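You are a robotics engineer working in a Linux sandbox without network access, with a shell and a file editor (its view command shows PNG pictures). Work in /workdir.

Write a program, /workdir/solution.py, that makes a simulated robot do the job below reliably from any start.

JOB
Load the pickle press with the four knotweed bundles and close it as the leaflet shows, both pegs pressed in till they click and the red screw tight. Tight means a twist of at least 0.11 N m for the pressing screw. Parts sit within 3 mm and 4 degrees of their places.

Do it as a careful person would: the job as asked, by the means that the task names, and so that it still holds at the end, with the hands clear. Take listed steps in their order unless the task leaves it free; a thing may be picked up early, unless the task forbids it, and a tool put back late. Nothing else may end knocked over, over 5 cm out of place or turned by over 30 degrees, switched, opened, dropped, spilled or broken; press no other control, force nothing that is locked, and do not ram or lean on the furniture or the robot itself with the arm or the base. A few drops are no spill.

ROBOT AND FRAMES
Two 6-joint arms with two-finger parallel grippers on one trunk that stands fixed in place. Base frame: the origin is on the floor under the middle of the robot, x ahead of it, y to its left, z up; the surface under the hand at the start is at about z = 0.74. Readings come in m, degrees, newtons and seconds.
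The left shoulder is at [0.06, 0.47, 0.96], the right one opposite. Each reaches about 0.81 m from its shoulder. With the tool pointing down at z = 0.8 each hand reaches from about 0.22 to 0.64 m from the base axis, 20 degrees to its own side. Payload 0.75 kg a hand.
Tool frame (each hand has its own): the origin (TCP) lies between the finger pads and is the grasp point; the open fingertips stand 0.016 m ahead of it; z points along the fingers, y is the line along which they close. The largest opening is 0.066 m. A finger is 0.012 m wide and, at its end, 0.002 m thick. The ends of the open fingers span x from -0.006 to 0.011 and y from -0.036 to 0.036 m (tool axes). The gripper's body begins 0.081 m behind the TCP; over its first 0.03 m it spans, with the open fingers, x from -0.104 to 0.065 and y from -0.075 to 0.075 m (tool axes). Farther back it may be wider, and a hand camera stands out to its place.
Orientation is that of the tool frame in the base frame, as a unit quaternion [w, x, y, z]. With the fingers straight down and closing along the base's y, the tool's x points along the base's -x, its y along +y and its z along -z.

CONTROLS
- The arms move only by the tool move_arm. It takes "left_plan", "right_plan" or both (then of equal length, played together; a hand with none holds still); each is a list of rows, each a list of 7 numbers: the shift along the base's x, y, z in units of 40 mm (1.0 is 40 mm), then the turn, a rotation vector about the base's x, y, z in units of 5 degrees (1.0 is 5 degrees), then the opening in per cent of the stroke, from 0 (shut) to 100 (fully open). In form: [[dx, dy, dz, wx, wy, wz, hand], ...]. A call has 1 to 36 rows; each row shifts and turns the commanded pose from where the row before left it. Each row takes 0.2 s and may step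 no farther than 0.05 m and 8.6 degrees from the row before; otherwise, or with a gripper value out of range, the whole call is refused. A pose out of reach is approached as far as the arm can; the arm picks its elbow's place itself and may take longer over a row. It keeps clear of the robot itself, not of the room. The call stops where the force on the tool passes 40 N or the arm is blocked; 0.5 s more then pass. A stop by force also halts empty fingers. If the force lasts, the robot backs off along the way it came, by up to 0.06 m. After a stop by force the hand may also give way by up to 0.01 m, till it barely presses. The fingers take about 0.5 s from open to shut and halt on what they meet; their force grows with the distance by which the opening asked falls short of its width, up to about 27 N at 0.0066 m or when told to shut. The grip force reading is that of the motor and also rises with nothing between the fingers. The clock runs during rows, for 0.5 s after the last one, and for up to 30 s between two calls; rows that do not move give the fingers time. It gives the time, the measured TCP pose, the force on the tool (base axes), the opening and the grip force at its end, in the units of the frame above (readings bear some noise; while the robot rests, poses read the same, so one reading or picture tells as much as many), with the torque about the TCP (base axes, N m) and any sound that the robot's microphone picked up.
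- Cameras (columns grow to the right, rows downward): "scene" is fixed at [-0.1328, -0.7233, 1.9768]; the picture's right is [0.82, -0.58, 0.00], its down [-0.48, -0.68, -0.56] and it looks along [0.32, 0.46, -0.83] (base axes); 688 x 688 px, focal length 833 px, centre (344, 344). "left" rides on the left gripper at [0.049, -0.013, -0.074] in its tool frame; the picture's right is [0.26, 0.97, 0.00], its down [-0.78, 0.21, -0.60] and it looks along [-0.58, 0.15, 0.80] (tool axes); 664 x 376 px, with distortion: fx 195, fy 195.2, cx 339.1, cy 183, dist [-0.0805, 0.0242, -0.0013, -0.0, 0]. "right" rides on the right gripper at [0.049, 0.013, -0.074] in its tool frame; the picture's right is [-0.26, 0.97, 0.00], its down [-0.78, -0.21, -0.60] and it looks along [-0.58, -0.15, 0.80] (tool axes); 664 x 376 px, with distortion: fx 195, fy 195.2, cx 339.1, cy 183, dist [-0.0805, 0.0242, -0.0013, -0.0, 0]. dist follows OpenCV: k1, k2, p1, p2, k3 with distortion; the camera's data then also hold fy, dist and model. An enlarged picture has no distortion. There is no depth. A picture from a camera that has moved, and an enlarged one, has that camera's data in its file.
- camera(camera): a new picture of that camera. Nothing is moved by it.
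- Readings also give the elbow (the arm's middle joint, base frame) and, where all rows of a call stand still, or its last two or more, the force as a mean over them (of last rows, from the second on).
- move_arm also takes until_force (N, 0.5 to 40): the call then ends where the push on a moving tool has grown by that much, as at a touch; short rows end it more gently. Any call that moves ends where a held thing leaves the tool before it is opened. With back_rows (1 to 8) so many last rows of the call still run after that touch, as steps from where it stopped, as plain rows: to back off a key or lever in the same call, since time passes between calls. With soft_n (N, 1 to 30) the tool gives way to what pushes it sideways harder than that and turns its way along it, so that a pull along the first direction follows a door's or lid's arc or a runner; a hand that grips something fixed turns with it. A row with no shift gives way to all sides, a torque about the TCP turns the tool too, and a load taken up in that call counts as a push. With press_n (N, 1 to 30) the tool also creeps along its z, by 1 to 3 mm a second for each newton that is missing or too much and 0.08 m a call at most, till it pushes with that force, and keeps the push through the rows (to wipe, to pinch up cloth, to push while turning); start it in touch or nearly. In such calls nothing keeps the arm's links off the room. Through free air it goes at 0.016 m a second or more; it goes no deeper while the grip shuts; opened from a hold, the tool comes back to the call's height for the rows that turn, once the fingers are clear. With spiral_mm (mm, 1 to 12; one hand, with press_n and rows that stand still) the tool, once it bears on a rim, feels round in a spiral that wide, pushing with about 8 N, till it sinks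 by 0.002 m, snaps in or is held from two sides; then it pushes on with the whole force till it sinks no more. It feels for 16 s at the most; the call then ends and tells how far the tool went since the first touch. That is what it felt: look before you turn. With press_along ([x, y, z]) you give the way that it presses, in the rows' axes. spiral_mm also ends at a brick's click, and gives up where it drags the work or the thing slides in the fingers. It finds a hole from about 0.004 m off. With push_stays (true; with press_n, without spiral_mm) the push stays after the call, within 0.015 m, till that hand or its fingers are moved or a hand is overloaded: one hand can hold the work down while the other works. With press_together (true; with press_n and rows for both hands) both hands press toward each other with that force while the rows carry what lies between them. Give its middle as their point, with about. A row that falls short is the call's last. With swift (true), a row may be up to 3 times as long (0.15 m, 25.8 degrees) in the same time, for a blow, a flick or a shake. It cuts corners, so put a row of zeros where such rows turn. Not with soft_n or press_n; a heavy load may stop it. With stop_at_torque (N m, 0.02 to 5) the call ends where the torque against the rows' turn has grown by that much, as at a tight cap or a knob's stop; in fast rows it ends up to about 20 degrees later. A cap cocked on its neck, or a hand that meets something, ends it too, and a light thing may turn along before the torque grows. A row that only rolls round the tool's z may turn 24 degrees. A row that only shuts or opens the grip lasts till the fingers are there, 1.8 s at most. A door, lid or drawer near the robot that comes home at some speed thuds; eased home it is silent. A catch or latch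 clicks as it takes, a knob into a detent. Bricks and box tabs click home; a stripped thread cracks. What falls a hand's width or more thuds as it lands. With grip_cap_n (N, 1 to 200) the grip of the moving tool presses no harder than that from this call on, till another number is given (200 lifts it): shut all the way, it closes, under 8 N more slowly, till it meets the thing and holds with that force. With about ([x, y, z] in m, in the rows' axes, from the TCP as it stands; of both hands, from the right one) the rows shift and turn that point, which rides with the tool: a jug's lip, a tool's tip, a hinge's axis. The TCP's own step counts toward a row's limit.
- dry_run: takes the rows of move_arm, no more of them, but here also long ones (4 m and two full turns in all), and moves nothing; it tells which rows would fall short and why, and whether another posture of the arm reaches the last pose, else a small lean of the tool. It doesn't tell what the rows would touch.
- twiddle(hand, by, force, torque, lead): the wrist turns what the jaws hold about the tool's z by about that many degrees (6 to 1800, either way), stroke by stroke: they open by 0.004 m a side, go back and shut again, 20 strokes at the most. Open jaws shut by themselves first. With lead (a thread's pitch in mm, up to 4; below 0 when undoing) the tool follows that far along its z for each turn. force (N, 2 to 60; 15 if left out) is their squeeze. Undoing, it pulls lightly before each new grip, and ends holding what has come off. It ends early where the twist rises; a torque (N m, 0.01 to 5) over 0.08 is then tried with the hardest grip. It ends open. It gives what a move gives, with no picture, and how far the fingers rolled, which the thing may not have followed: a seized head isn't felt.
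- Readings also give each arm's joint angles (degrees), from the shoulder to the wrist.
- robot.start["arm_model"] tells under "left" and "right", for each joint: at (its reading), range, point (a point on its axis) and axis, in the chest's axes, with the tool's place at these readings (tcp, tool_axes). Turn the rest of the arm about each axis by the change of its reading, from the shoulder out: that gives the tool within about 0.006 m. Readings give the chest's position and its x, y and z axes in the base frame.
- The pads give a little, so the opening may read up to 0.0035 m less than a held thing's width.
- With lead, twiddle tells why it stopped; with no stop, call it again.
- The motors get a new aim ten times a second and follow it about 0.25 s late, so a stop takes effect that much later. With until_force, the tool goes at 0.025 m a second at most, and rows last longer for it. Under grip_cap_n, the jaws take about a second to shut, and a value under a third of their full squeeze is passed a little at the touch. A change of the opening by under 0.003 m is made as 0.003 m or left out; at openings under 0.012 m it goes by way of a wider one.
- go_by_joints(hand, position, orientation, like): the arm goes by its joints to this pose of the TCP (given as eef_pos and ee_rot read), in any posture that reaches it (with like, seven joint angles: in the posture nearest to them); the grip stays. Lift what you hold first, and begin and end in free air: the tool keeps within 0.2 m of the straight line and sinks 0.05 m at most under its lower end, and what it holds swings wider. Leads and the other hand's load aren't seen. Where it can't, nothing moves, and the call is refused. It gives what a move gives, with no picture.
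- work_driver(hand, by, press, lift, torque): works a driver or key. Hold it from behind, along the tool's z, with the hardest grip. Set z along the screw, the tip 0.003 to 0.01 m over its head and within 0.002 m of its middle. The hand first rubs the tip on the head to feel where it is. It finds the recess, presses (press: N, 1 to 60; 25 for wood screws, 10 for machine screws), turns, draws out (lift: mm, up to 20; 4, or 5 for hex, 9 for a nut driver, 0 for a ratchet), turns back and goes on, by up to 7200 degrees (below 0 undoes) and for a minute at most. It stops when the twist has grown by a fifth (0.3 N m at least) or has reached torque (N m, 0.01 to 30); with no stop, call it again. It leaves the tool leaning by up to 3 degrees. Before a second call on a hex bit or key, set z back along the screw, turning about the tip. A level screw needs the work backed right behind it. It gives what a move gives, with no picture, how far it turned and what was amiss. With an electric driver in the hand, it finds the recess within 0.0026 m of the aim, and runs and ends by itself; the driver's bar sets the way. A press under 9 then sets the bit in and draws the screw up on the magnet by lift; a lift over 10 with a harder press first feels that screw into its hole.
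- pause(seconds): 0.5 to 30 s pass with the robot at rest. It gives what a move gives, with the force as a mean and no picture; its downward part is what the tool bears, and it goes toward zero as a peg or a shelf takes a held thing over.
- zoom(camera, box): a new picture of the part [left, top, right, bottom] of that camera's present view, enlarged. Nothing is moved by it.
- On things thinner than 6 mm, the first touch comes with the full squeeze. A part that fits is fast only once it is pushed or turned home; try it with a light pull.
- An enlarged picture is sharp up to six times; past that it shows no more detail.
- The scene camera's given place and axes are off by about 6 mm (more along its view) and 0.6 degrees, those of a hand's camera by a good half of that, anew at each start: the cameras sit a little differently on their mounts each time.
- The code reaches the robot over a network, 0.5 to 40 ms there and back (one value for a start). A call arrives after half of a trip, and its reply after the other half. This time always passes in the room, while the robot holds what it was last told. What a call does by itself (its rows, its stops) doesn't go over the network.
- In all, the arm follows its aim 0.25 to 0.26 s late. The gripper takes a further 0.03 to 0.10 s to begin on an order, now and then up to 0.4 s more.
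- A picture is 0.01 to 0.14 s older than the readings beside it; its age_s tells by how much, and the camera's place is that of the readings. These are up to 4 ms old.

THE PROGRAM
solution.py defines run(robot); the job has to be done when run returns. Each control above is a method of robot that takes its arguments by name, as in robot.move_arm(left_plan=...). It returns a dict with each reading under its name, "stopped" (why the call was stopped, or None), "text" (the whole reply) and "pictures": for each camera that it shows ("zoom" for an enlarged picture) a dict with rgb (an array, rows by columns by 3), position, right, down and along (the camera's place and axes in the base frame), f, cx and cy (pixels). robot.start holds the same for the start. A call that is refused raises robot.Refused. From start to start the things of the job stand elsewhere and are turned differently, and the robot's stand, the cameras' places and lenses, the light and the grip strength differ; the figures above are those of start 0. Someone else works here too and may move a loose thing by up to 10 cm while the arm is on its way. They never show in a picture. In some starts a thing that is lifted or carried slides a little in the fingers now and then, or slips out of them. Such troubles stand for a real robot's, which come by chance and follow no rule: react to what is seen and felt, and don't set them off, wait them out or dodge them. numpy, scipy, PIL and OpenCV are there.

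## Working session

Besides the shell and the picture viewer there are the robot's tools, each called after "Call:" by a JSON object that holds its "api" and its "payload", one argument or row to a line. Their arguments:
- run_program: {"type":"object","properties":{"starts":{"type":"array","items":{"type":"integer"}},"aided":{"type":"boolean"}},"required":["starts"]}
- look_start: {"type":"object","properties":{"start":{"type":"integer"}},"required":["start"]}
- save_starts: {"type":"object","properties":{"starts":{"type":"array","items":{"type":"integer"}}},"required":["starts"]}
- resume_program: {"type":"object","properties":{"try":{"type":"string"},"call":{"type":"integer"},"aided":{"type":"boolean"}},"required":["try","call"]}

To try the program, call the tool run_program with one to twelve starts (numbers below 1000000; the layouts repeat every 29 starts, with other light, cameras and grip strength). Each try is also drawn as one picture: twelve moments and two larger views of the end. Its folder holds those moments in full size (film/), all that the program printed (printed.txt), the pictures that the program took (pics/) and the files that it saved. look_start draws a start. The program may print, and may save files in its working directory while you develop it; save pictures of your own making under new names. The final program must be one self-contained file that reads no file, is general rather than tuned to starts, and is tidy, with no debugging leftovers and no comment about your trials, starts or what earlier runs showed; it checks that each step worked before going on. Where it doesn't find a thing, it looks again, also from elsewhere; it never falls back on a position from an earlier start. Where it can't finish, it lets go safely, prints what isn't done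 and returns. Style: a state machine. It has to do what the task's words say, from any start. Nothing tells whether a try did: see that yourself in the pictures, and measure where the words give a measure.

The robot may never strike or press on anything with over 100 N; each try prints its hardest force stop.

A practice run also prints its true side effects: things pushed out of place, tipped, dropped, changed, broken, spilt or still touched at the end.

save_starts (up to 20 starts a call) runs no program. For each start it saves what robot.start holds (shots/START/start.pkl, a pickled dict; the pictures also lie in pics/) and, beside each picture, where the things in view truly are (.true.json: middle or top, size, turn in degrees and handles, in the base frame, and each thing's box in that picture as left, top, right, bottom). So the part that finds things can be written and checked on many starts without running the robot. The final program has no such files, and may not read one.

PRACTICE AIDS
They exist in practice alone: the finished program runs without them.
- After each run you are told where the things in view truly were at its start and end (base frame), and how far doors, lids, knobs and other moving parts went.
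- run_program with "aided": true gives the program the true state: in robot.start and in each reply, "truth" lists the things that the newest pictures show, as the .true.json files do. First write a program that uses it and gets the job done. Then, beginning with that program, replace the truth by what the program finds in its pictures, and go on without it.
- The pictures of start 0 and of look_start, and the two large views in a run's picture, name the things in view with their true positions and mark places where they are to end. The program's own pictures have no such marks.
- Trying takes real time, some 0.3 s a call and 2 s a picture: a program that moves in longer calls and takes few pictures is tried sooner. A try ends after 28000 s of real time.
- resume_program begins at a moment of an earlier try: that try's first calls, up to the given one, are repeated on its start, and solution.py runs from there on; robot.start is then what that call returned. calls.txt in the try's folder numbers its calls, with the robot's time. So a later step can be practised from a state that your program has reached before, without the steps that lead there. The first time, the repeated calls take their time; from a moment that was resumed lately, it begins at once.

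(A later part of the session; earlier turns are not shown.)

```bash
cd /workdir; cat src/i_job.py | sed -n 1,420p
```

```text
# ---------------------------------------------------------------- the job

class Seat:
    """A place in the tub's frame (mm), with the poses in which a part may be brought there.

    entry: how far over the seat the part first meets the press
    drops, rolls, aside: from what heights, how far tipped about its y and how far off in x it is let go
    tipping: how much it matters there that the fingers close on the level
    pushed: whether the part has to be pushed home
    """

    def __init__(self, x, z, entry, yaws=(0, 180), drops=(0,), rolls=(0,), aside=0, tipping=0, pushed=False):
        self.at, self.entry, self.tipping, self.pushed = shift(x, 0, z), entry, tipping, pushed
        ways = list(product(rolls, drops, yaws))
        self.poses = np.array([shift(x + aside, 0, z + drop) @ spin(Y, roll) @ spin(UP, yaw)
                               for roll, drop, yaw in ways])
        self.surcharges = np.array([0.15 * (drop - drops[0]) + 0.4 * abs(roll) for roll, drop, _ in ways])

    def goals(self, tub, lift=None):
        return Goals(tub.pose @ self.poses, lift or self.entry + 25, self.surcharges, self.tipping, self.pushed)


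ALL_ROUND = range(0, 360, 15)
GRID_SEAT = Seat(0, 4, 62, drops=(3,))
BUNDLE_SEATS = ([Seat(60 * side, 21.7, 58, drops=(11,), rolls=(-6, 6, 0), aside=-2.7 * side) for side in (1, -1)]
                + [Seat(23 * side, 21.7, 58, drops=(18, 21), tipping=20) for side in (1, -1)])
PLATE_SEAT = Seat(0, 35.4, 31, drops=(3,))
RIM_SEAT = Seat(0, 60.5, 5.5)
PEG_SEATS = [Seat(x, 78, 15.8, ALL_ROUND, pushed=True) for x in (LUG, -LUG)]
SCREW_SEAT = Seat(0, 108.5, 17.6, ALL_ROUND)
WING_GRASPS = [Grasp((0, 0, 0.6), 7, 56, 66, yaw) for yaw in (90, -90)]
COVERS = (GRID, PLATE, LID)
THREAD_PITCH = 4 * MM
NEARLY_TIGHT, TIGHT = 0.17, 0.24  # N m; well over what is asked, since the readings hold the wrist's friction


class State(Enum):
    SURVEY = "find the parts"
    TUB = "stand the tub within easy reach"
    GRID = "put the grid into the tub"
    BUNDLES = "lay the four bundles on the grid"
    PLATE = "put the plate on the bundles"
    LID = "put the lid on"
    PEGS = "press both pegs in till they click"
    SCREW = "put the screw into the lid"
    TIGHTEN = "tighten the screw"
    CLEAR = "take the hands away"
    DONE = "nothing"


LOADING = (State.GRID, State.BUNDLES, State.PLATE, State.LID)
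RECKONING_ERRORS = (ArithmeticError, LookupError, TypeError, ValueError, cv2.error)  # from a degenerate view or pose


class PressJob(Worker):
    """Each state's handler does one piece of work and returns the next state, or raises a Setback.

    A part counts as fitted once it has the tub as its carrier.
    """

    PATIENCE = 16
    MOST_STEPS = 150
    MOST_STRAIGHTENINGS = 9

    def __init__(self, robot):
        self.tub, self.lid = Thing("tub", TUB), Thing("lid", LID)
        self.grid, self.plate, self.screw = Thing("grid", GRID), Thing("plate", PLATE), Thing("screw", SCREW)
        self.bundles = [Thing("bundle", BUNDLE) for _ in BUNDLE_SEATS]
        self.pegs = [Thing("peg", PEG) for _ in PEG_SEATS]
        super().__init__(robot, [
            Thing("leaflet", LEAFLET), Thing("press board", PRESS_BOARD), Thing("bundle board", BUNDLE_BOARD),
            self.tub, self.lid, self.grid, self.plate, self.screw, *self.bundles, *self.pegs])
        self.calibrated, self.clicked, self.crooked, self.straightenings = set(), set(), set(), 0
        self.site, self.pending, self.moved_aside = None, State.GRID, set()
        self.handlers = {
            State.SURVEY: self.survey, State.TUB: self.place_tub, State.GRID: self.fit_grid,
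            State.BUNDLES: self.fit_bundle, State.PLATE: self.fit_plate, State.LID: self.fit_lid,
            State.PEGS: self.fit_peg, State.SCREW: self.fit_screw, State.TIGHTEN: self.tighten,
            State.CLEAR: self.clear}

    def run(self):
        state, setbacks = State.SURVEY, 0
        for _ in range(self.MOST_STEPS):
            if state is State.DONE or setbacks >= self.PATIENCE:
                break
            try:
                if setbacks:
                    self.recover()
                if state not in (State.SURVEY, State.CLEAR):
                    self.find()
                if self.tub_is_ill_placed(state):
                    self.pending, state = state, State.TUB
                state, setbacks = self.handlers[state](), 0
            except (Setback, self.robot.Refused, *RECKONING_ERRORS) as trouble:
                print(f"Trying to {state.value}: {trouble}")
                setbacks += 1
                self.fumbles += not isinstance(trouble, Slide)
        if state is State.DONE:
            print("The press is loaded and closed, both pegs have clicked and the screw is tight.")
        else:
            self.give_up(self.pending if state is State.TUB else state)

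    def tub_is_ill_placed(self, state):
        """Whether the tub has strayed from its site while it is loaded, or stands where the screw can't be turned."""
        if state in LOADING:
            distance, angle = gap(self.site, self.tub.pose)
            return distance > 0.025 or angle > 12
        return state in (State.SCREW, State.TIGHTEN) and np.isinf(self.turning_efforts(self.tub.pose[None], 0)[0])

    def recover(self):
        """Get clear after a setback, in which the tub may have been nudged."""
        if self.tub.known and self.tub.carrier is None:
            self.map.loosen(self.tub, spread((4, 4, 0), (0, 0, 2.5)))
        for hand in self.hands:
            if hand not in self.parked:
                self.map.loosen(hand, spread(2 * min(self.fumbles, 4), 0.3 * min(self.fumbles, 4)))
                with suppress(Setback):
                    self.retreat(hand)
                    if hand.load:
                        self.uncover_tub(hand)
                    elif self.fumbles > 1:
                        self.park(hand)

    def uncover_tub(self, hand):
        """Take a load out from over the tub, where it is in the cameras' way: up, as it may hang low, and aside."""
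        offset = (hand.load.pose - (self.tub.pose if self.tub.known else self.tub.last_seen))[:3, 3]
        if hand.load is not self.tub and norm(offset[:2]) < 0.14:
            aside = np.sign(hand.arm.shoulder[1]) * self.station()[:3, 1]
            with suppress(Setback):
                self.line(hand, raised(hand.pose, 25))
            self.travel(hand, moved(hand.pose, 0.01 * UP + (0.16 - offset @ aside) * aside))

    def give_up(self, state):
        """Set down what is held, at a free place if one can be had, and take the hands away."""
        for hand in self.hands:
            for way in (self.put_aside, self.put_aside, self.put_aside, self.put_down_here, self.park, self.park):
                with suppress(Setback, self.robot.Refused, *RECKONING_ERRORS):
                    if bool(hand.load) != (way == self.park):
                        way(hand)
        states = list(State)
        print("Not done: " + "; ".join(left.value for left in states[states.index(state):-2]))

    # -- steps common to all parts

    def loose(self, things):
        """Those things that are not fitted yet; if one of them is in a hand or in the tub, just that one."""
        things = [thing for thing in things if thing.carrier is not self.tub]
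        return [thing for thing in things if thing.carrier or self.over_tub(thing)][:1] or things

    def over_tub(self, thing):
        return (abs(self.in_tub(thing)[:2, 3]) < [0.11, 0.054]).all()

    def in_tub(self, thing):
        return inverse(self.tub.pose) @ thing.pose

    def vacant(self, seats, things):
        return [seat for seat in seats
                if not any(thing.carrier is self.tub and gap(thing.local, seat.at)[0] < 12 * MM for thing in things)]

    def easiest(self, things, seat):
        """The thing that is most easily brought to a seat."""
        def cost(thing):
            planner = Planner(self.room(thing), self.hands, GRASPS[thing.shape])
            takes = planner.takes(thing)
            return min(planner.direct(takes, puts).cost, 12 + takes.min())

        if len(things) == 1:
            return things[0]
        puts = Planner(self.room(), self.hands, GRASPS[things[0].shape]).puts(seat.goals(self.tub))
        return min(things, key=cost)

    def over(self, hand, goal, height):
        """The tool pose that holds the load some mm over a pose in the tub's frame."""
        return self.tub.pose @ raised(goal, height) @ inverse(hand.load.local)

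    def post_watcher(self, hand, tool):
        """Bring the other hand to where it sees the tub, and the load with the tool at a pose. Returns that hand."""
        watcher, at = self.other(hand), tool @ hand.load.local
        obstacles = hand.obstacles(tool)
        middle = (at[:3, 3] + apply(self.tub.pose, RIM_SEAT.at[:3, 3]) / 2) / 1.5
        room = Room(self.room_for(watcher).obstacles + obstacles + hand.burden(tool))
        tools, costs = self.posts(watcher, middle, room)
        if len(tools) == 0:
            return None
        rays = unit(at[:3, 3] - (tools @ watcher.mount)[:, :3, 3])
        merits = (self.eyes.shares(watcher, tools, hand.load, at, obstacles)
                  + 1.5 * self.eyes.shares(watcher, tools, self.tub, self.tub.pose)
                  + np.minimum(norm(np.cross(rays, unit(at[:3, 3] - (tool @ hand.mount)[:3, 3]))), 0.85)
                  + 0.4 * np.minimum(abs(rays @ tool[:3, 1]), 0.5))
        self.travel(watcher, tools[(merits - costs + self.whims(len(costs))).argmax()])
        self.look(watcher, self.tub)
        return watcher

    def see_tub(self, camera):
        """Bring a camera into step with the tub, by its rim and by the grid while that is in sight."""
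        bare = self.grid.carrier is self.tub and sum(bundle.carrier is self.tub for bundle in self.bundles) < 2
        return any([self.eyes.observe(camera, self.tub), bare and self.eyes.observe(camera, self.grid, firm=True)])

    def sight(self, hand, watcher=None, hole=None):
        """Measure the load against the tub, or against a hole in it, with both hands' cameras."""
        def sees_tub(camera):
            if hole is not None:
                return self.eyes.pinpoint(camera, self.tub, apply(self.tub.pose, hole))
            return thing is self.lid or self.see_tub(camera)

        thing = hand.load
        sunk = thing is self.plate and self.in_tub(thing)[2, 3] < 56 * MM  # its edges would be mixed up with the rim
        load_seen, tub_seen = [sunk or self.see_load(hand, hand)], []
        if watcher:
            tub_seen.append(sees_tub(watcher))
            load_seen.append(sunk or self.see_load(watcher, hand))
        tub_seen.append(sees_tub(hand))
        if not any(load_seen) or thing.shape in COVERS and not (load_seen[-1] or self.fumbles > 2):
            raise Setback(f"the {thing.name} is not to be made out in the fingers")
        if not any(tub_seen) and not (thing.shape in COVERS and self.fumbles > 0):
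            raise Setback("the tub is not to be seen")

    def can_go_on(self, hand, goal, height):
        """Whether a load, as it now lies in the fingers, can still be put at a pose in the tub's frame from here."""
        tools = np.array([self.over(hand, goal, height + mm) for mm in (0, 14)])
        return (gap(tools[0], hand.pose)[1] < 15 and self.clearances(hand, tools).min() > 0
                and self.onward(hand, Goals(self.tub.pose @ goal[None], height + 14)).cost < 8)

    def hover(self, hand, watcher, goal, height, tolerance, hole=None):
        """Hold the load lined up (within a tolerance, mm) some mm over a pose in the tub's frame."""
        thing = hand.load
        marks = thing.shape.bounds if hole is None else np.array([thing.shape.points[:, 2].min() * UP, 0 * UP])
        for attempt in range(7):
            level = height + (0 if attempt else 9)
            target = self.over(hand, goal, level)
            self.settle(hand, self.over(hand, goal, level + 14), target, tries=min(2 + attempt, 4))
            self.sight(hand, watcher, hole)
            distance, angle = gap(inverse(hand.grasp.tool), thing.local)
            if (distance > 5 * MM or angle > 7) and not self.can_go_on(hand, goal, level):
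                raise Slide(f"the {thing.name} has slid in the fingers")
            misses = (apply(self.in_tub(thing), marks) - apply(goal, marks)) / MM - level * UP
            if (attempt or tolerance > 2) and abs(misses * [1, 1, 0.3]).max() < tolerance * (0.85 + 0.15 * attempt):
                return
        raise Setback(f"the {thing.name} could not be lined up")

    def bring(self, thing, seat, margin, tolerance, hole=None):
        """Fetch a thing and hold it a margin (mm) short of entering at its seat.

        Returns the hand, the watching hand if there is one, and the pose aimed at in the tub's frame.
        """
        plan = self.fetch(thing, seat.goals(self.tub))
        hand, goal = plan.hand, seat.poses[plan.choice]
        height = seat.entry + margin - (goal[2, 3] - seat.at[2, 3]) / MM
        watcher = self.post_watcher(hand, self.over(hand, goal, height))
        if not watcher:
            self.park(self.other(hand))
        if thing.shape not in COVERS or not watcher:
            self.face(hand, self.tub, self.over(hand, goal, height + 20))
            self.look(hand, self.tub)
        self.travel(hand, self.over(hand, goal, height + 25))
        self.map.loosen(thing, spread((1.5, 0.1, 1.5), (0.3, 2, 0.3), hand.pose))
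        self.hover(hand, watcher, goal, height, tolerance, hole)
        return hand, watcher, goal

    def enter_tub(self, hand, goal, heights, give=5.5):
        """Lower the load into the tub through some heights over its goal; the hand may trail by give (all mm)."""
        if self.lower(hand, self.over(hand, goal, 0), heights, give) > heights[-1] + give:
            self.line(hand, raised(hand.pose, 15))
            raise Setback(f"the {hand.load.name} caught on the tub")

    def sits(self, thing, cameras, seat, within):
        """Look at a part at its seat, and count it as fitted if it is within (mm, degrees) of it. Tells which."""
        local = self.in_tub(thing)
        flat = moved(spin(UP, yaw_of(local)), np.r_[local[:2, 3], seat.at[2, 3]])
        self.map.enter(thing, self.tub.pose @ flat, spread((1.5, 1.5, 0.5), (0.7, 0.7, 1.5)), self.tub, self.tub)
        self.map.loosen(self.tub, spread((1, 1, 0), (0, 0, 0.6)))
        seen = any([self.see_tub(camera) and self.eyes.observe(camera, thing) for camera in cameras if camera])
        distance, angle = min((gap(thing.local, seat.at @ spin(UP, yaw)) for yaw in (0, 180)), key=lambda off: off[1])
        if not (seen and distance < within[0] * MM and angle < within[1]):
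            self.map.enter(thing, thing.pose, spread(1, 1), beside=thing)
        return thing.carrier is self.tub

    def review(self, thing, hand, watcher, seat, within):
        """Make sure that a part that was just let go sits in its place."""
        self.face(hand, thing, hand.pose, 1.0)
        if not self.sits(thing, (hand, watcher), seat, within):
            raise Setback(f"the {thing.name} does not sit in its place")

    def lay(self, hand, watcher, goal):
        """Let the load go at a pose in the tub's frame, just over its seat, so that nothing is dragged along."""
        marks = hand.load.shape.bounds
        for _ in range(3):
            self.settle(hand, self.over(hand, goal, 8), self.over(hand, goal, 0), within=0.8 * MM, tries=3)
            self.map.loosen(self.tub, spread((0.5, 0.5, 0), (0, 0, 0.3)))
            self.sight(hand, watcher)
            misses = (apply(self.in_tub(hand.load), marks) - apply(goal, marks)) / MM
            if abs(misses.mean(0) * [1, 1, 0.4]).max() < 0.8 and abs(misses[:, :2]).max() < 1.8:
                break
        else:
            if norm(misses.mean(0)[:2]) > 2.3 and self.fumbles < 3:
                raise Setback(f"the {hand.load.name} does not come to its place")
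        self.let_go(hand)

    def fit_flat(self, thing, seat):
        """Put the grid or the plate into the tub."""
        hand, watcher, goal = self.bring(thing, seat, 11, 1.1)
        self.settle(hand, self.over(hand, goal, seat.entry + 11), self.over(hand, goal, seat.entry), tries=4)
        self.enter_tub(hand, goal, seat.entry - np.array([9, 17]), 3.5)
        held = thing.local
        self.see_load(hand, hand)
        if angle_between(self.in_tub(thing)[:3, 2], UP) > 5:
            raise Setback(f"the {thing.name} is askew")
        if thing is self.plate and gap(held, thing.local)[0] > 2.5 * MM:  # more than the tub's walls allow
            self.hold(hand, thing, held)
        self.enter_tub(hand, goal, [height for height in (32, 18, 6) if height < seat.entry - 17])
        self.sight(hand, watcher)
        self.lay(hand, watcher, goal)
        self.review(thing, hand, watcher, seat, (4.5, 3.5))

    # -- states

    def survey(self):
        for hand in self.hands:
            if hand not in self.calibrated:
                if not hand.calibrate() and self.fumbles < 4:
                    self.line(hand, moved(hand.pose, 0.025 * X))
                    raise Setback(f"the {hand.name} camera could not make out its fingers")
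                self.calibrated.add(hand)
        self.find()
        return State.TUB

    def turning_efforts(self, sites, spare):
        """How awkward it would be to turn the screw with the tub at each of some sites, or a spare bit (m) farther."""
        wings = sites[:, None] @ [SCREW_SEAT.at @ spin(UP, yaw) @ WING_GRASPS[0].tool for yaw in (0, 120, 240)]
        return np.min([strain(hand, moved(wings, spare * unit((wings[..., :3, 3] - hand.arm.shoulder) * [1, 1, 0])), 50)
                       for hand in self.hands], (0, 2))

    def efforts(self, sites):
        """How awkward the rest of the job would be with the tub at each of some sites."""
        home = pose(at=TABLE * UP)
        bundles = [bundle for bundle in self.bundles if bundle.carrier is not self.tub]
        steps = [(self.grid, GRID_SEAT), *zip(bundles, self.vacant(BUNDLE_SEATS, self.bundles)),
                 (self.plate, PLATE_SEAT), (self.lid, RIM_SEAT), *zip(self.pegs, PEG_SEATS), (self.screw, SCREW_SEAT)]
        steps = [(thing, seat) for thing, seat in steps if thing.carrier is not self.tub and thing in self.things]
        total = np.minimum(2 * self.turning_efforts(sites, 0.015), 200)
        for thing, seat in steps:
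            press = Room([(TUB, home)] + [(GRID, home @ GRID_SEAT.at)] * (thing.shape is BUNDLE))
            planner = Planner(press, self.hands, GRASPS[thing.shape])
            takes = np.minimum(Planner(self.room(thing), self.hands, planner.grasps).takes(thing), 8)
            goals = seat.poses[::2] if thing.shape.period == 360 else seat.poses[-2:]
            fits = np.array([planner.misfits[g] + planner.place_cost(home @ goals[0], g) if np.isfinite(misfit)
                             else np.inf for g, misfit in enumerate(planner.misfits)])
            usable = np.isfinite(fits)
            tools = sites[:, None, None] @ goals[:, None] @ planner.tools[usable]
            costs = [strain(hand, tools, seat.entry + 25) + (fits + take)[usable]
                     for hand, take in zip(self.hands, takes)]
            total += np.minimum(np.min(costs, (0, 2, 3)), 30)
        return total

    def place_tub(self):
        """Choose the tub's site. Things that lie there are moved aside first, one at a time."""
        tub = self.tub
        movable = [thing for thing in self.things if thing.shape in GRASPS and thing.carrier is None
                   and thing is not tub and thing not in self.moved_aside]
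        sites = self.stages(tub, range(-104, 81, 26), range(-90, 91, 30), 18, movable)
        sites = np.vstack([tub.pose[None], sites[:len(sites) // 2]])
        footprints = apply(sites, TUB.skin)
        gaps = np.array([Room([(thing.shape, thing.pose)]).leeway(footprints) for thing in movable]
                        + [self.room(tub, *movable).leeway(footprints)])
        in_the_way = gaps[:-1] < ELBOW_ROOM
        in_the_way[:, 0] = False
        efforts = self.efforts(sites) + 10 * np.exp(-gaps[-1] / (25 * MM))
        efforts += np.where(in_the_way, 8, 7 * np.exp(-gaps[:-1] / (25 * MM))).sum(0)
        best, extra = efforts.argmin(), efforts - efforts.min()
        bearable = 6 + 3 * self.fumbles ** 2 + 8 * (self.grid.carrier is tub)
        if tub.carrier is None and extra[0] >= bearable and in_the_way[:, best].any():
            self.move_aside(movable[in_the_way[:, best].argmax()], sites[best])
            return State.TUB
        if tub.carrier is not None or extra[0] >= bearable:
            free = 1 + np.flatnonzero(~in_the_way[:, 1:].any(0))
            sites = np.vstack([sites[free], sites[free] @ spin(UP, 180)])
            plan = self.fetch(tub, Goals(sites, surcharges=np.tile(extra[free], 2)))
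            self.set_down(plan.hand, sites[plan.choice])
            self.face(plan.hand, tub, plan.hand.pose)
            self.look(plan.hand, tub)
        self.site = tub.pose
        return self.pending

    def move_aside(self, thing, site):
        """Take a thing away from the tub's site to where it will be handy."""
        stages = self.stages(thing)
        gaps = Room([(TUB, site)]).leeway(apply(stages, thing.shape.skin))
        if not (gaps > 0.035).any():
            self.moved_aside.add(thing)
            raise Setback(f"there is no other place for the {thing.name}")
        stages, gaps = stages[gaps > 0.035], gaps[gaps > 0.035]
        plan = self.fetch(thing, Goals(stages, surcharges=20 * abs(gaps - 0.08)))
        self.set_down(plan.hand, stages[plan.choice])
        self.moved_aside.add(thing)

    def fit_grid(self):
        self.fit_flat(self.grid, GRID_SEAT)
        return State.BUNDLES

    def fit_bundle(self):
        """Lay a bundle in a bay. Those that lie loose in the tub come first: the ones on top, then the outer ones."""
        def turn(bundle):
            x, _, z = self.in_tub(bundle)[:3, 3]
            return z < 33 * MM, -abs(x)

        seats = self.vacant(BUNDLE_SEATS, self.bundles)
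        if not seats:
            return State.PLATE
        if self.fumbles % 4 == 2 and seats != BUNDLE_SEATS and not self.bundles_lie_right(3):
            return State.BUNDLES
        lying = sorted((bundle for bundle in self.bundles if not bundle.carrier and self.over_tub(bundle)), key=turn)
        bundle = lying[0] if lying else self.easiest(self.loose(self.bundles), seats[0])
        if lying and self.tend(bundle, seats):
            return State.BUNDLES
        seat = min(seats, key=lambda seat: any(gap(seat.at, self.in_tub(other))[0] < 20 * MM for other in lying[1:]))
        hand, watcher, goal = self.bring(bundle, seat, 7, 2.5)
        self.enter_tub(hand, goal, (38, 22, 8))
        self.lay_bundle(hand, watcher, goal, seat)
```

```bash
cd /workdir; sed -n 420,698p src/i_job.py
```

```text
        self.lay_bundle(hand, watcher, goal, seat)
        return State.BUNDLES

    def tend(self, bundle, seats):
        """Look at a bundle that lies loose in the tub, and accept or straighten it if it is in a bay. Tells whether."""
        for hand in self.hands:
            if hand.load:
                self.put_aside(hand)
        hand = self.inspect(self.tub, [bundle, bundle])
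        self.map.loosen(bundle, spread((2, 2, 1), 2))
        self.look(hand, bundle)
        local = self.in_tub(bundle)
        seat = min(seats, key=lambda seat: gap(seat.at, local)[0])
        in_bay = abs((local - seat.at)[:3, 3]).max() < 12 * MM and abs(local[1, 1]) > np.cos(np.radians(15))
        within = self.bundle_tolerance() * (0.6 if bundle in self.crooked else 1)
        if in_bay and not self.sits(bundle, [hand], seat, within):
            self.straighten(bundle, seat)
        return in_bay

    def lay_bundle(self, hand, watcher, goal, seat):
        """Let a bundle go over its bay, allowing for how the lower fingertip shoves it aside as it falls past."""
        bundle, half = hand.load, hand.grasp.freed / 2
        self.sight(hand, watcher)
        tips = apply(inverse(self.tub.pose) @ hand.pose, np.array([[0, -half, 16 * MM], [0, half, 16 * MM]]))
        beside = tips[tips[:, 2].argmin(), 0] - self.in_tub(bundle)[0, 3]
        tipped = np.ptp(tips[:, 2]) > 0.7 * half
        allowance = np.sign(beside) * np.clip(14.7 * MM - abs(beside), 1.7 * MM * tipped, 3.4 * MM)
        self.crooked.discard(bundle)
        self.lay(hand, watcher, moved(goal, (seat.at[0, 3] + allowance - goal[0, 3]) * X))
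        self.review(bundle, hand, watcher, seat, self.bundle_tolerance())

    def bundle_tolerance(self):
        """How far (mm, degrees) a bundle may seem to lie off: less while it is easy to get at and little was tried."""
        hemmed_in = sum(self.over_tub(bundle) for bundle in self.bundles) > 2
        return np.add((1.6, 2.2), 0.3 * hemmed_in + 0.07 * self.straightenings)

    def bundles_lie_right(self, allowance):
        """Look over the fitted bundles. Those that are off their places, with some allowance, count as loose again."""
        fitted = [bundle for bundle in self.bundles if bundle.carrier is self.tub]
        hand = self.inspect(self.tub, fitted)
        seats = [min(BUNDLE_SEATS, key=lambda seat: gap(seat.at, bundle.local)[0]) for bundle in fitted]
        within = self.bundle_tolerance() + allowance
        self.straightenings += 0.5
        crooked = {bundle for bundle, seat in zip(fitted, seats) if not self.sits(bundle, [hand], seat, within)}
        self.crooked |= crooked
        return not crooked

    def straighten(self, bundle, seat):
        """Set right a bundle that lies in its bay but off its place, or else take out its neighbour first."""
        self.straightenings += 1
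        self.crooked.add(bundle)
        if self.straightenings > self.MOST_STRAIGHTENINGS:
            print("Not done: a bundle lies in its bay, but could not be brought quite to its place.")
            self.map.enter(bundle, bundle.pose, spread(0, 0), beside=bundle, carrier=self.tub)
            return
        planner, goals = Planner(self.room(bundle), self.hands, BAY_GRASPS), seat.goals(self.tub, 30)
        plan = planner.direct(3 * planner.takes(bundle), planner.puts(goals))
        if np.isinf(plan.cost):
            self.take_out_neighbour(bundle)
            return
        hand = plan.hand
        self.take(plan, bundle, 12)
        revised = self.onward(hand, goals)
        goal = seat.poses[(revised if np.isfinite(revised.cost) else plan).choice]
        self.lay_bundle(hand, self.post_watcher(hand, hand.pose), goal, seat)

    def take_out_neighbour(self, bundle):
        """Put aside a bundle that lies next to another in the tub, to make room for the fingers."""
        for other in self.bundles:
            if other is not bundle and self.over_tub(other) and gap(other.pose, bundle.pose)[0] < 55 * MM:
                plan = Planner(self.room(other), self.hands, BAY_GRASPS).handiest(other)
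                if np.isfinite(plan.cost):
                    self.take(plan, other, 70)
                    return self.put_aside(plan.hand)
        raise Setback("no hand can straighten the bundle")

    def fit_plate(self):
        """Put the plate in. The bundles are looked over before each attempt, since a jolt to the tub shifts them."""
        worthwhile = self.straightenings + self.fumbles <= self.MOST_STRAIGHTENINGS and not self.over_tub(self.plate)
        if worthwhile and not self.bundles_lie_right((0.6, 0.9) if self.plate.carrier else 0.15):
            if self.plate.carrier:
                self.put_aside(self.plate.carrier)
            return State.BUNDLES
        self.fit_flat(self.plate, PLATE_SEAT)
        return State.LID

    def lid_is_down(self):
        """Whether all of the lid's lip has sunk into the tub."""
        local = self.in_tub(self.lid)
        highest = apply(local, block(79, 49, (0, 0)))[:, 2].max()
        return highest < RIM_SEAT.at[2, 3] + 2.7 * MM and angle_between(local[:3, 2], UP) < 1.6

    def lid_has_sunk(self, hand, watcher):
        """Look, twice if need be, whether the lid is down while it is still held."""
        for _ in range(2):
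            self.map.loosen(self.lid, spread(0.5, 1))
            self.sight(hand, watcher)
            if self.lid_is_down():
                return True
        return False

    def fit_lid(self):
        """Put the lid on. Feeling round for its seat may drag the tub, so that is done only if it rests on the rim."""
        tub, lid = self.tub, self.lid
        hand, watcher, goal = self.bring(lid, RIM_SEAT, 10, 1.2)
        self.lower(hand, self.over(hand, goal, 0), (6, 2, -1, -4, -7), 4.5)
        if self.lid_has_sunk(hand, watcher):
            self.line(hand, hand.pose)
        else:
            self.line(hand, self.over(hand, goal, 5))
            hand.arm.feel(-hand.local[2, :3], 8, 4)
            self.check(hand)
            if not self.lid_has_sunk(hand, watcher):
                self.map.loosen(tub, spread((7, 7, 0), (0, 0, 3)))
                self.line(hand, raised(hand.pose, 30))
                raise Setback("the lid did not sink into the tub")
        self.let_go(hand)
        self.map.loosen(lid, spread(1, 0.7))
        seen = [self.eyes.observe(camera, lid) for camera in (watcher, hand) if camera]
        if not (any(seen) and self.lid_is_down()):
            raise Setback("the lid does not sit in its place")
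        level = moved(spin(UP, yaw_of(lid.pose @ inverse(goal))), np.r_[lid.pose[:2, 3], tub.pose[2, 3]])
        self.map.enter(tub, level, spread((1, 1, 1.5), 0.7), beside=lid)
        tub.shape = LIDDED_TUB
        self.things.remove(lid)
        return State.PEGS

    def plug(self, thing, seat):
        """Bring a peg or the screw to its hole and put its tip in. Returns what bring does."""
        hole = seat.at[:3, 3] + (seat.entry * MM + thing.shape.points[:, 2].min()) * UP
        hand, watcher, goal = self.bring(thing, seat, 5, 0.9, hole)
        for _ in range(3):
            heights = seat.entry - np.array([0, 3, 6, 9])
            if self.lower(hand, self.over(hand, goal, 0), heights) < seat.entry - 3.5:
                return hand, watcher, goal
            self.hover(hand, watcher, goal, seat.entry + 5, 0.9, hole)
        raise Setback(f"the {thing.name} did not find its hole")

    def push_till_click(self, hand, target):
        """Push straight down over a tool pose, harder and harder and with a wiggle. Tells whether a click was heard."""
        arm = hand.arm
        arm.heard = ""
        for force in range(6, 28, 3):
            forces = 3.5 * (force > 10) * np.array([X, Y, -X, -Y, 0 * X]) - force * UP
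            there = moved(target, (hand.pose[2, 3] - target[2, 3]) * UP)
            pushed = arm.push(hand.as_read(there), forces @ hand.local[:3, :3])
            clicked = "snap" in arm.heard or "click" in arm.heard
            if clicked or not pushed or hand.pose[2, 3] < target[2, 3] - 9 * MM:
                break
        arm.resync()
        self.check(hand)
        return clicked

    def make_sure_it_is_in(self, hand, watcher, seat):
        """Keep hold of a peg or the screw, and lift it off, unless it is seen to stand in its hole."""
        thing = hand.load
        self.map.loosen(thing, spread((2, 0.2, 2), (1, 8, 1), hand.pose))
        self.map.loosen(self.tub, spread((2, 2, 0), (0, 0, 1.5)))
        with suppress(Setback):
            self.sight(hand, watcher)
            local = self.in_tub(thing)
            if angle_between(local[:3, 2], UP) < 12 and local[2, 3] < seat.at[2, 3] + (seat.entry - 4) * MM:
                return
        self.line(hand, raised(hand.pose, 25))
        raise Setback(f"the {thing.name} did not go into its hole")

    def stand_in_hole(self, thing, seat, hand, watcher):
        """Let go of a peg or the screw in its hole, and see that it stands there."""
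        self.let_go(hand)
        local = self.in_tub(thing)
        upright = moved(spin(UP, yaw_of(local)), np.r_[seat.at[:2, 3], local[2, 3]])
        self.map.enter(thing, self.tub.pose @ upright, spread((0.7, 0.7, 2.5), 2.5), beside=self.tub, carrier=self.tub)
        self.map.loosen(self.tub, spread((3, 3, 0), (0, 0, 2)))
        seen = [self.eyes.observe(camera, self.tub) and self.eyes.observe(camera, thing)
                for camera in (watcher, hand) if camera]
        return any(seen) and gap(thing.local, seat.at)[0] < 12 * MM

    def press_peg(self, peg):
        """Press a peg that stands in its hole home with the fingertips."""
        hand, tips = self.touch(peg, self.tub, fingertip_grasps(PEG, range(-24, 25, 12), np.eye(4)))
        clicked = self.push_till_click(hand, raised(tips, -5))
        depth = tips[2, 3] - hand.pose[2, 3]
        self.line(hand, raised(hand.pose, 45))
        peg.local = moved(peg.local, -depth * UP)
        self.map.loosen(peg, spread((0.5, 0.5, 2), 1))
        self.map.loosen(self.tub, spread((3, 3, 0), (0, 0, 2)))
        self.look(hand, self.tub)
        if not clicked and not (self.eyes.observe(hand, peg) and peg.local[2, 3] < PEG_SEATS[0].at[2, 3] + 2 * MM):
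            raise Setback("the peg did not click")
        self.clicked.add(peg)

    def fit_peg(self):
        standing = [peg for peg in self.pegs if peg.carrier is self.tub and peg not in self.clicked]
        seats = self.vacant(PEG_SEATS, self.pegs)
        if standing:
            self.press_peg(standing[0])
        elif seats:
            peg = self.easiest(self.loose(self.pegs), seats[0])
            hand, watcher, goal = self.plug(peg, seats[0])
            if self.push_till_click(hand, self.over(hand, goal, 0)):
                self.clicked.add(peg)
            else:
                self.make_sure_it_is_in(hand, watcher, seats[0])
            if not self.stand_in_hole(peg, seats[0], hand, watcher) and peg not in self.clicked:
                self.map.forget(peg)
                raise Setback("the peg does not stand in its hole")
        return State.PEGS if standing or seats else State.SCREW

    def fit_screw(self):
        hand, watcher, goal = self.plug(self.screw, SCREW_SEAT)
        if self.lower(hand, self.over(hand, goal, 0), (5, 2, -1, -4, -7), (6, 5, 4, 4, 4)) > 5:
            raise Setback("the screw stuck in its hole")
        hand.arm.resync()
        if not self.stand_in_hole(self.screw, SCREW_SEAT, hand, watcher):
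            self.map.forget(self.screw)
            raise Setback("the screw does not stand in its hole")
        return State.TIGHTEN

    def screw_axis(self):
        return self.tub.pose @ moved(spin(UP, yaw_of(self.screw.local)), self.screw.local[2, 3] * UP)

    def tighten(self):
        """Turn the screw by its wings, half a turn at a time, till it holds against the twist."""
        tub, screw = self.tub, self.screw
        options = [(strain(hand, self.screw_axis() @ grasp.tool, 50), hand, grasp.tool) for hand in self.hands
                   for grasp in WING_GRASPS
                   if -166 < hand.arm.postures(hand.as_read(self.screw_axis() @ grasp.tool))[5] < 16]
        if not options:
            raise Setback("no hand reaches the screw from above")
        _, hand, wings = min(options, key=lambda option: option[0])
        arm = hand.arm
        self.park(self.other(hand))
        self.retreat(hand)
        arm.grip(Arm.OPEN)
        self.face(hand, tub, raised(self.screw_axis() @ wings, 50))
        self.look(hand, tub)
        self.travel(hand, raised(self.screw_axis() @ wings, 42))
        self.look(hand, tub)
        self.map.loosen(screw, spread((0.3, 0.3, 1), (0.5, 0.5, 3)))
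        if not self.eyes.observe(hand, screw):
            raise Setback("the screw is not to be made out")
        self.settle(hand, raised(self.screw_axis() @ wings, 36), raised(self.screw_axis() @ wings, 21))
        push = 2 * MM
        for _ in range(14):
            self.line(hand, self.screw_axis() @ wings)
            if abs(arm.grip(0) - 55.5 * MM) > 3 * MM:
                arm.grip(Arm.OPEN)
                raise Setback("the fingers did not close on the screw's wings")
            start, before = arm.posture[5], tub.pose
            held = inverse(hand.pose) @ screw.pose
            degrees = min(180, 140 - start)
            tight = (arm.twist(arm.commanded @ shift(x=2.6), degrees, THREAD_PITCH * degrees / 360 + push, NEARLY_TIGHT)
                     and arm.snug(arm.commanded @ shift(x=2.6), push, TIGHT))
            at = hand.pose @ held
            arm.grip(Arm.OPEN)
            arm.resync()
            self.map.loosen(tub, spread((2, 2, 0), (0, 0, 5)))
            self.look(hand, tub)
            along = (yaw_of(before) - yaw_of(tub.pose) + 180) % 360 - 180
            sunk = THREAD_PITCH * (arm.posture[5] - start - along) / 360
            screw.local = moved(spin(UP, yaw_of(inverse(tub.pose) @ at)), (screw.local[2, 3] - sunk) * UP)
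            self.map.loosen(screw, spread((0.3, 0.3, 1), (0.5, 0.5, 2)))
            self.eyes.observe(hand, screw)
            if tight and screw.local[2, 3] < SCREW_SEAT.at[2, 3] - 7 * MM:
                self.line(hand, raised(hand.pose, 45))
                return State.CLEAR
            push = min(push + 4 * MM * (along > 5), 10 * MM)
            wings = wings if arm.posture[5] < 16 else spin(UP, 180) @ wings
            self.check(hand, arm.follow([arm.postures(hand.as_read(raised(self.screw_axis() @ wings, 3)))]))
        raise Setback("the screw does not get tight")

    def clear(self):
        for hand in self.hands:
            self.park(hand)
        return State.DONE


def run(robot):
    PressJob(robot).run()
```

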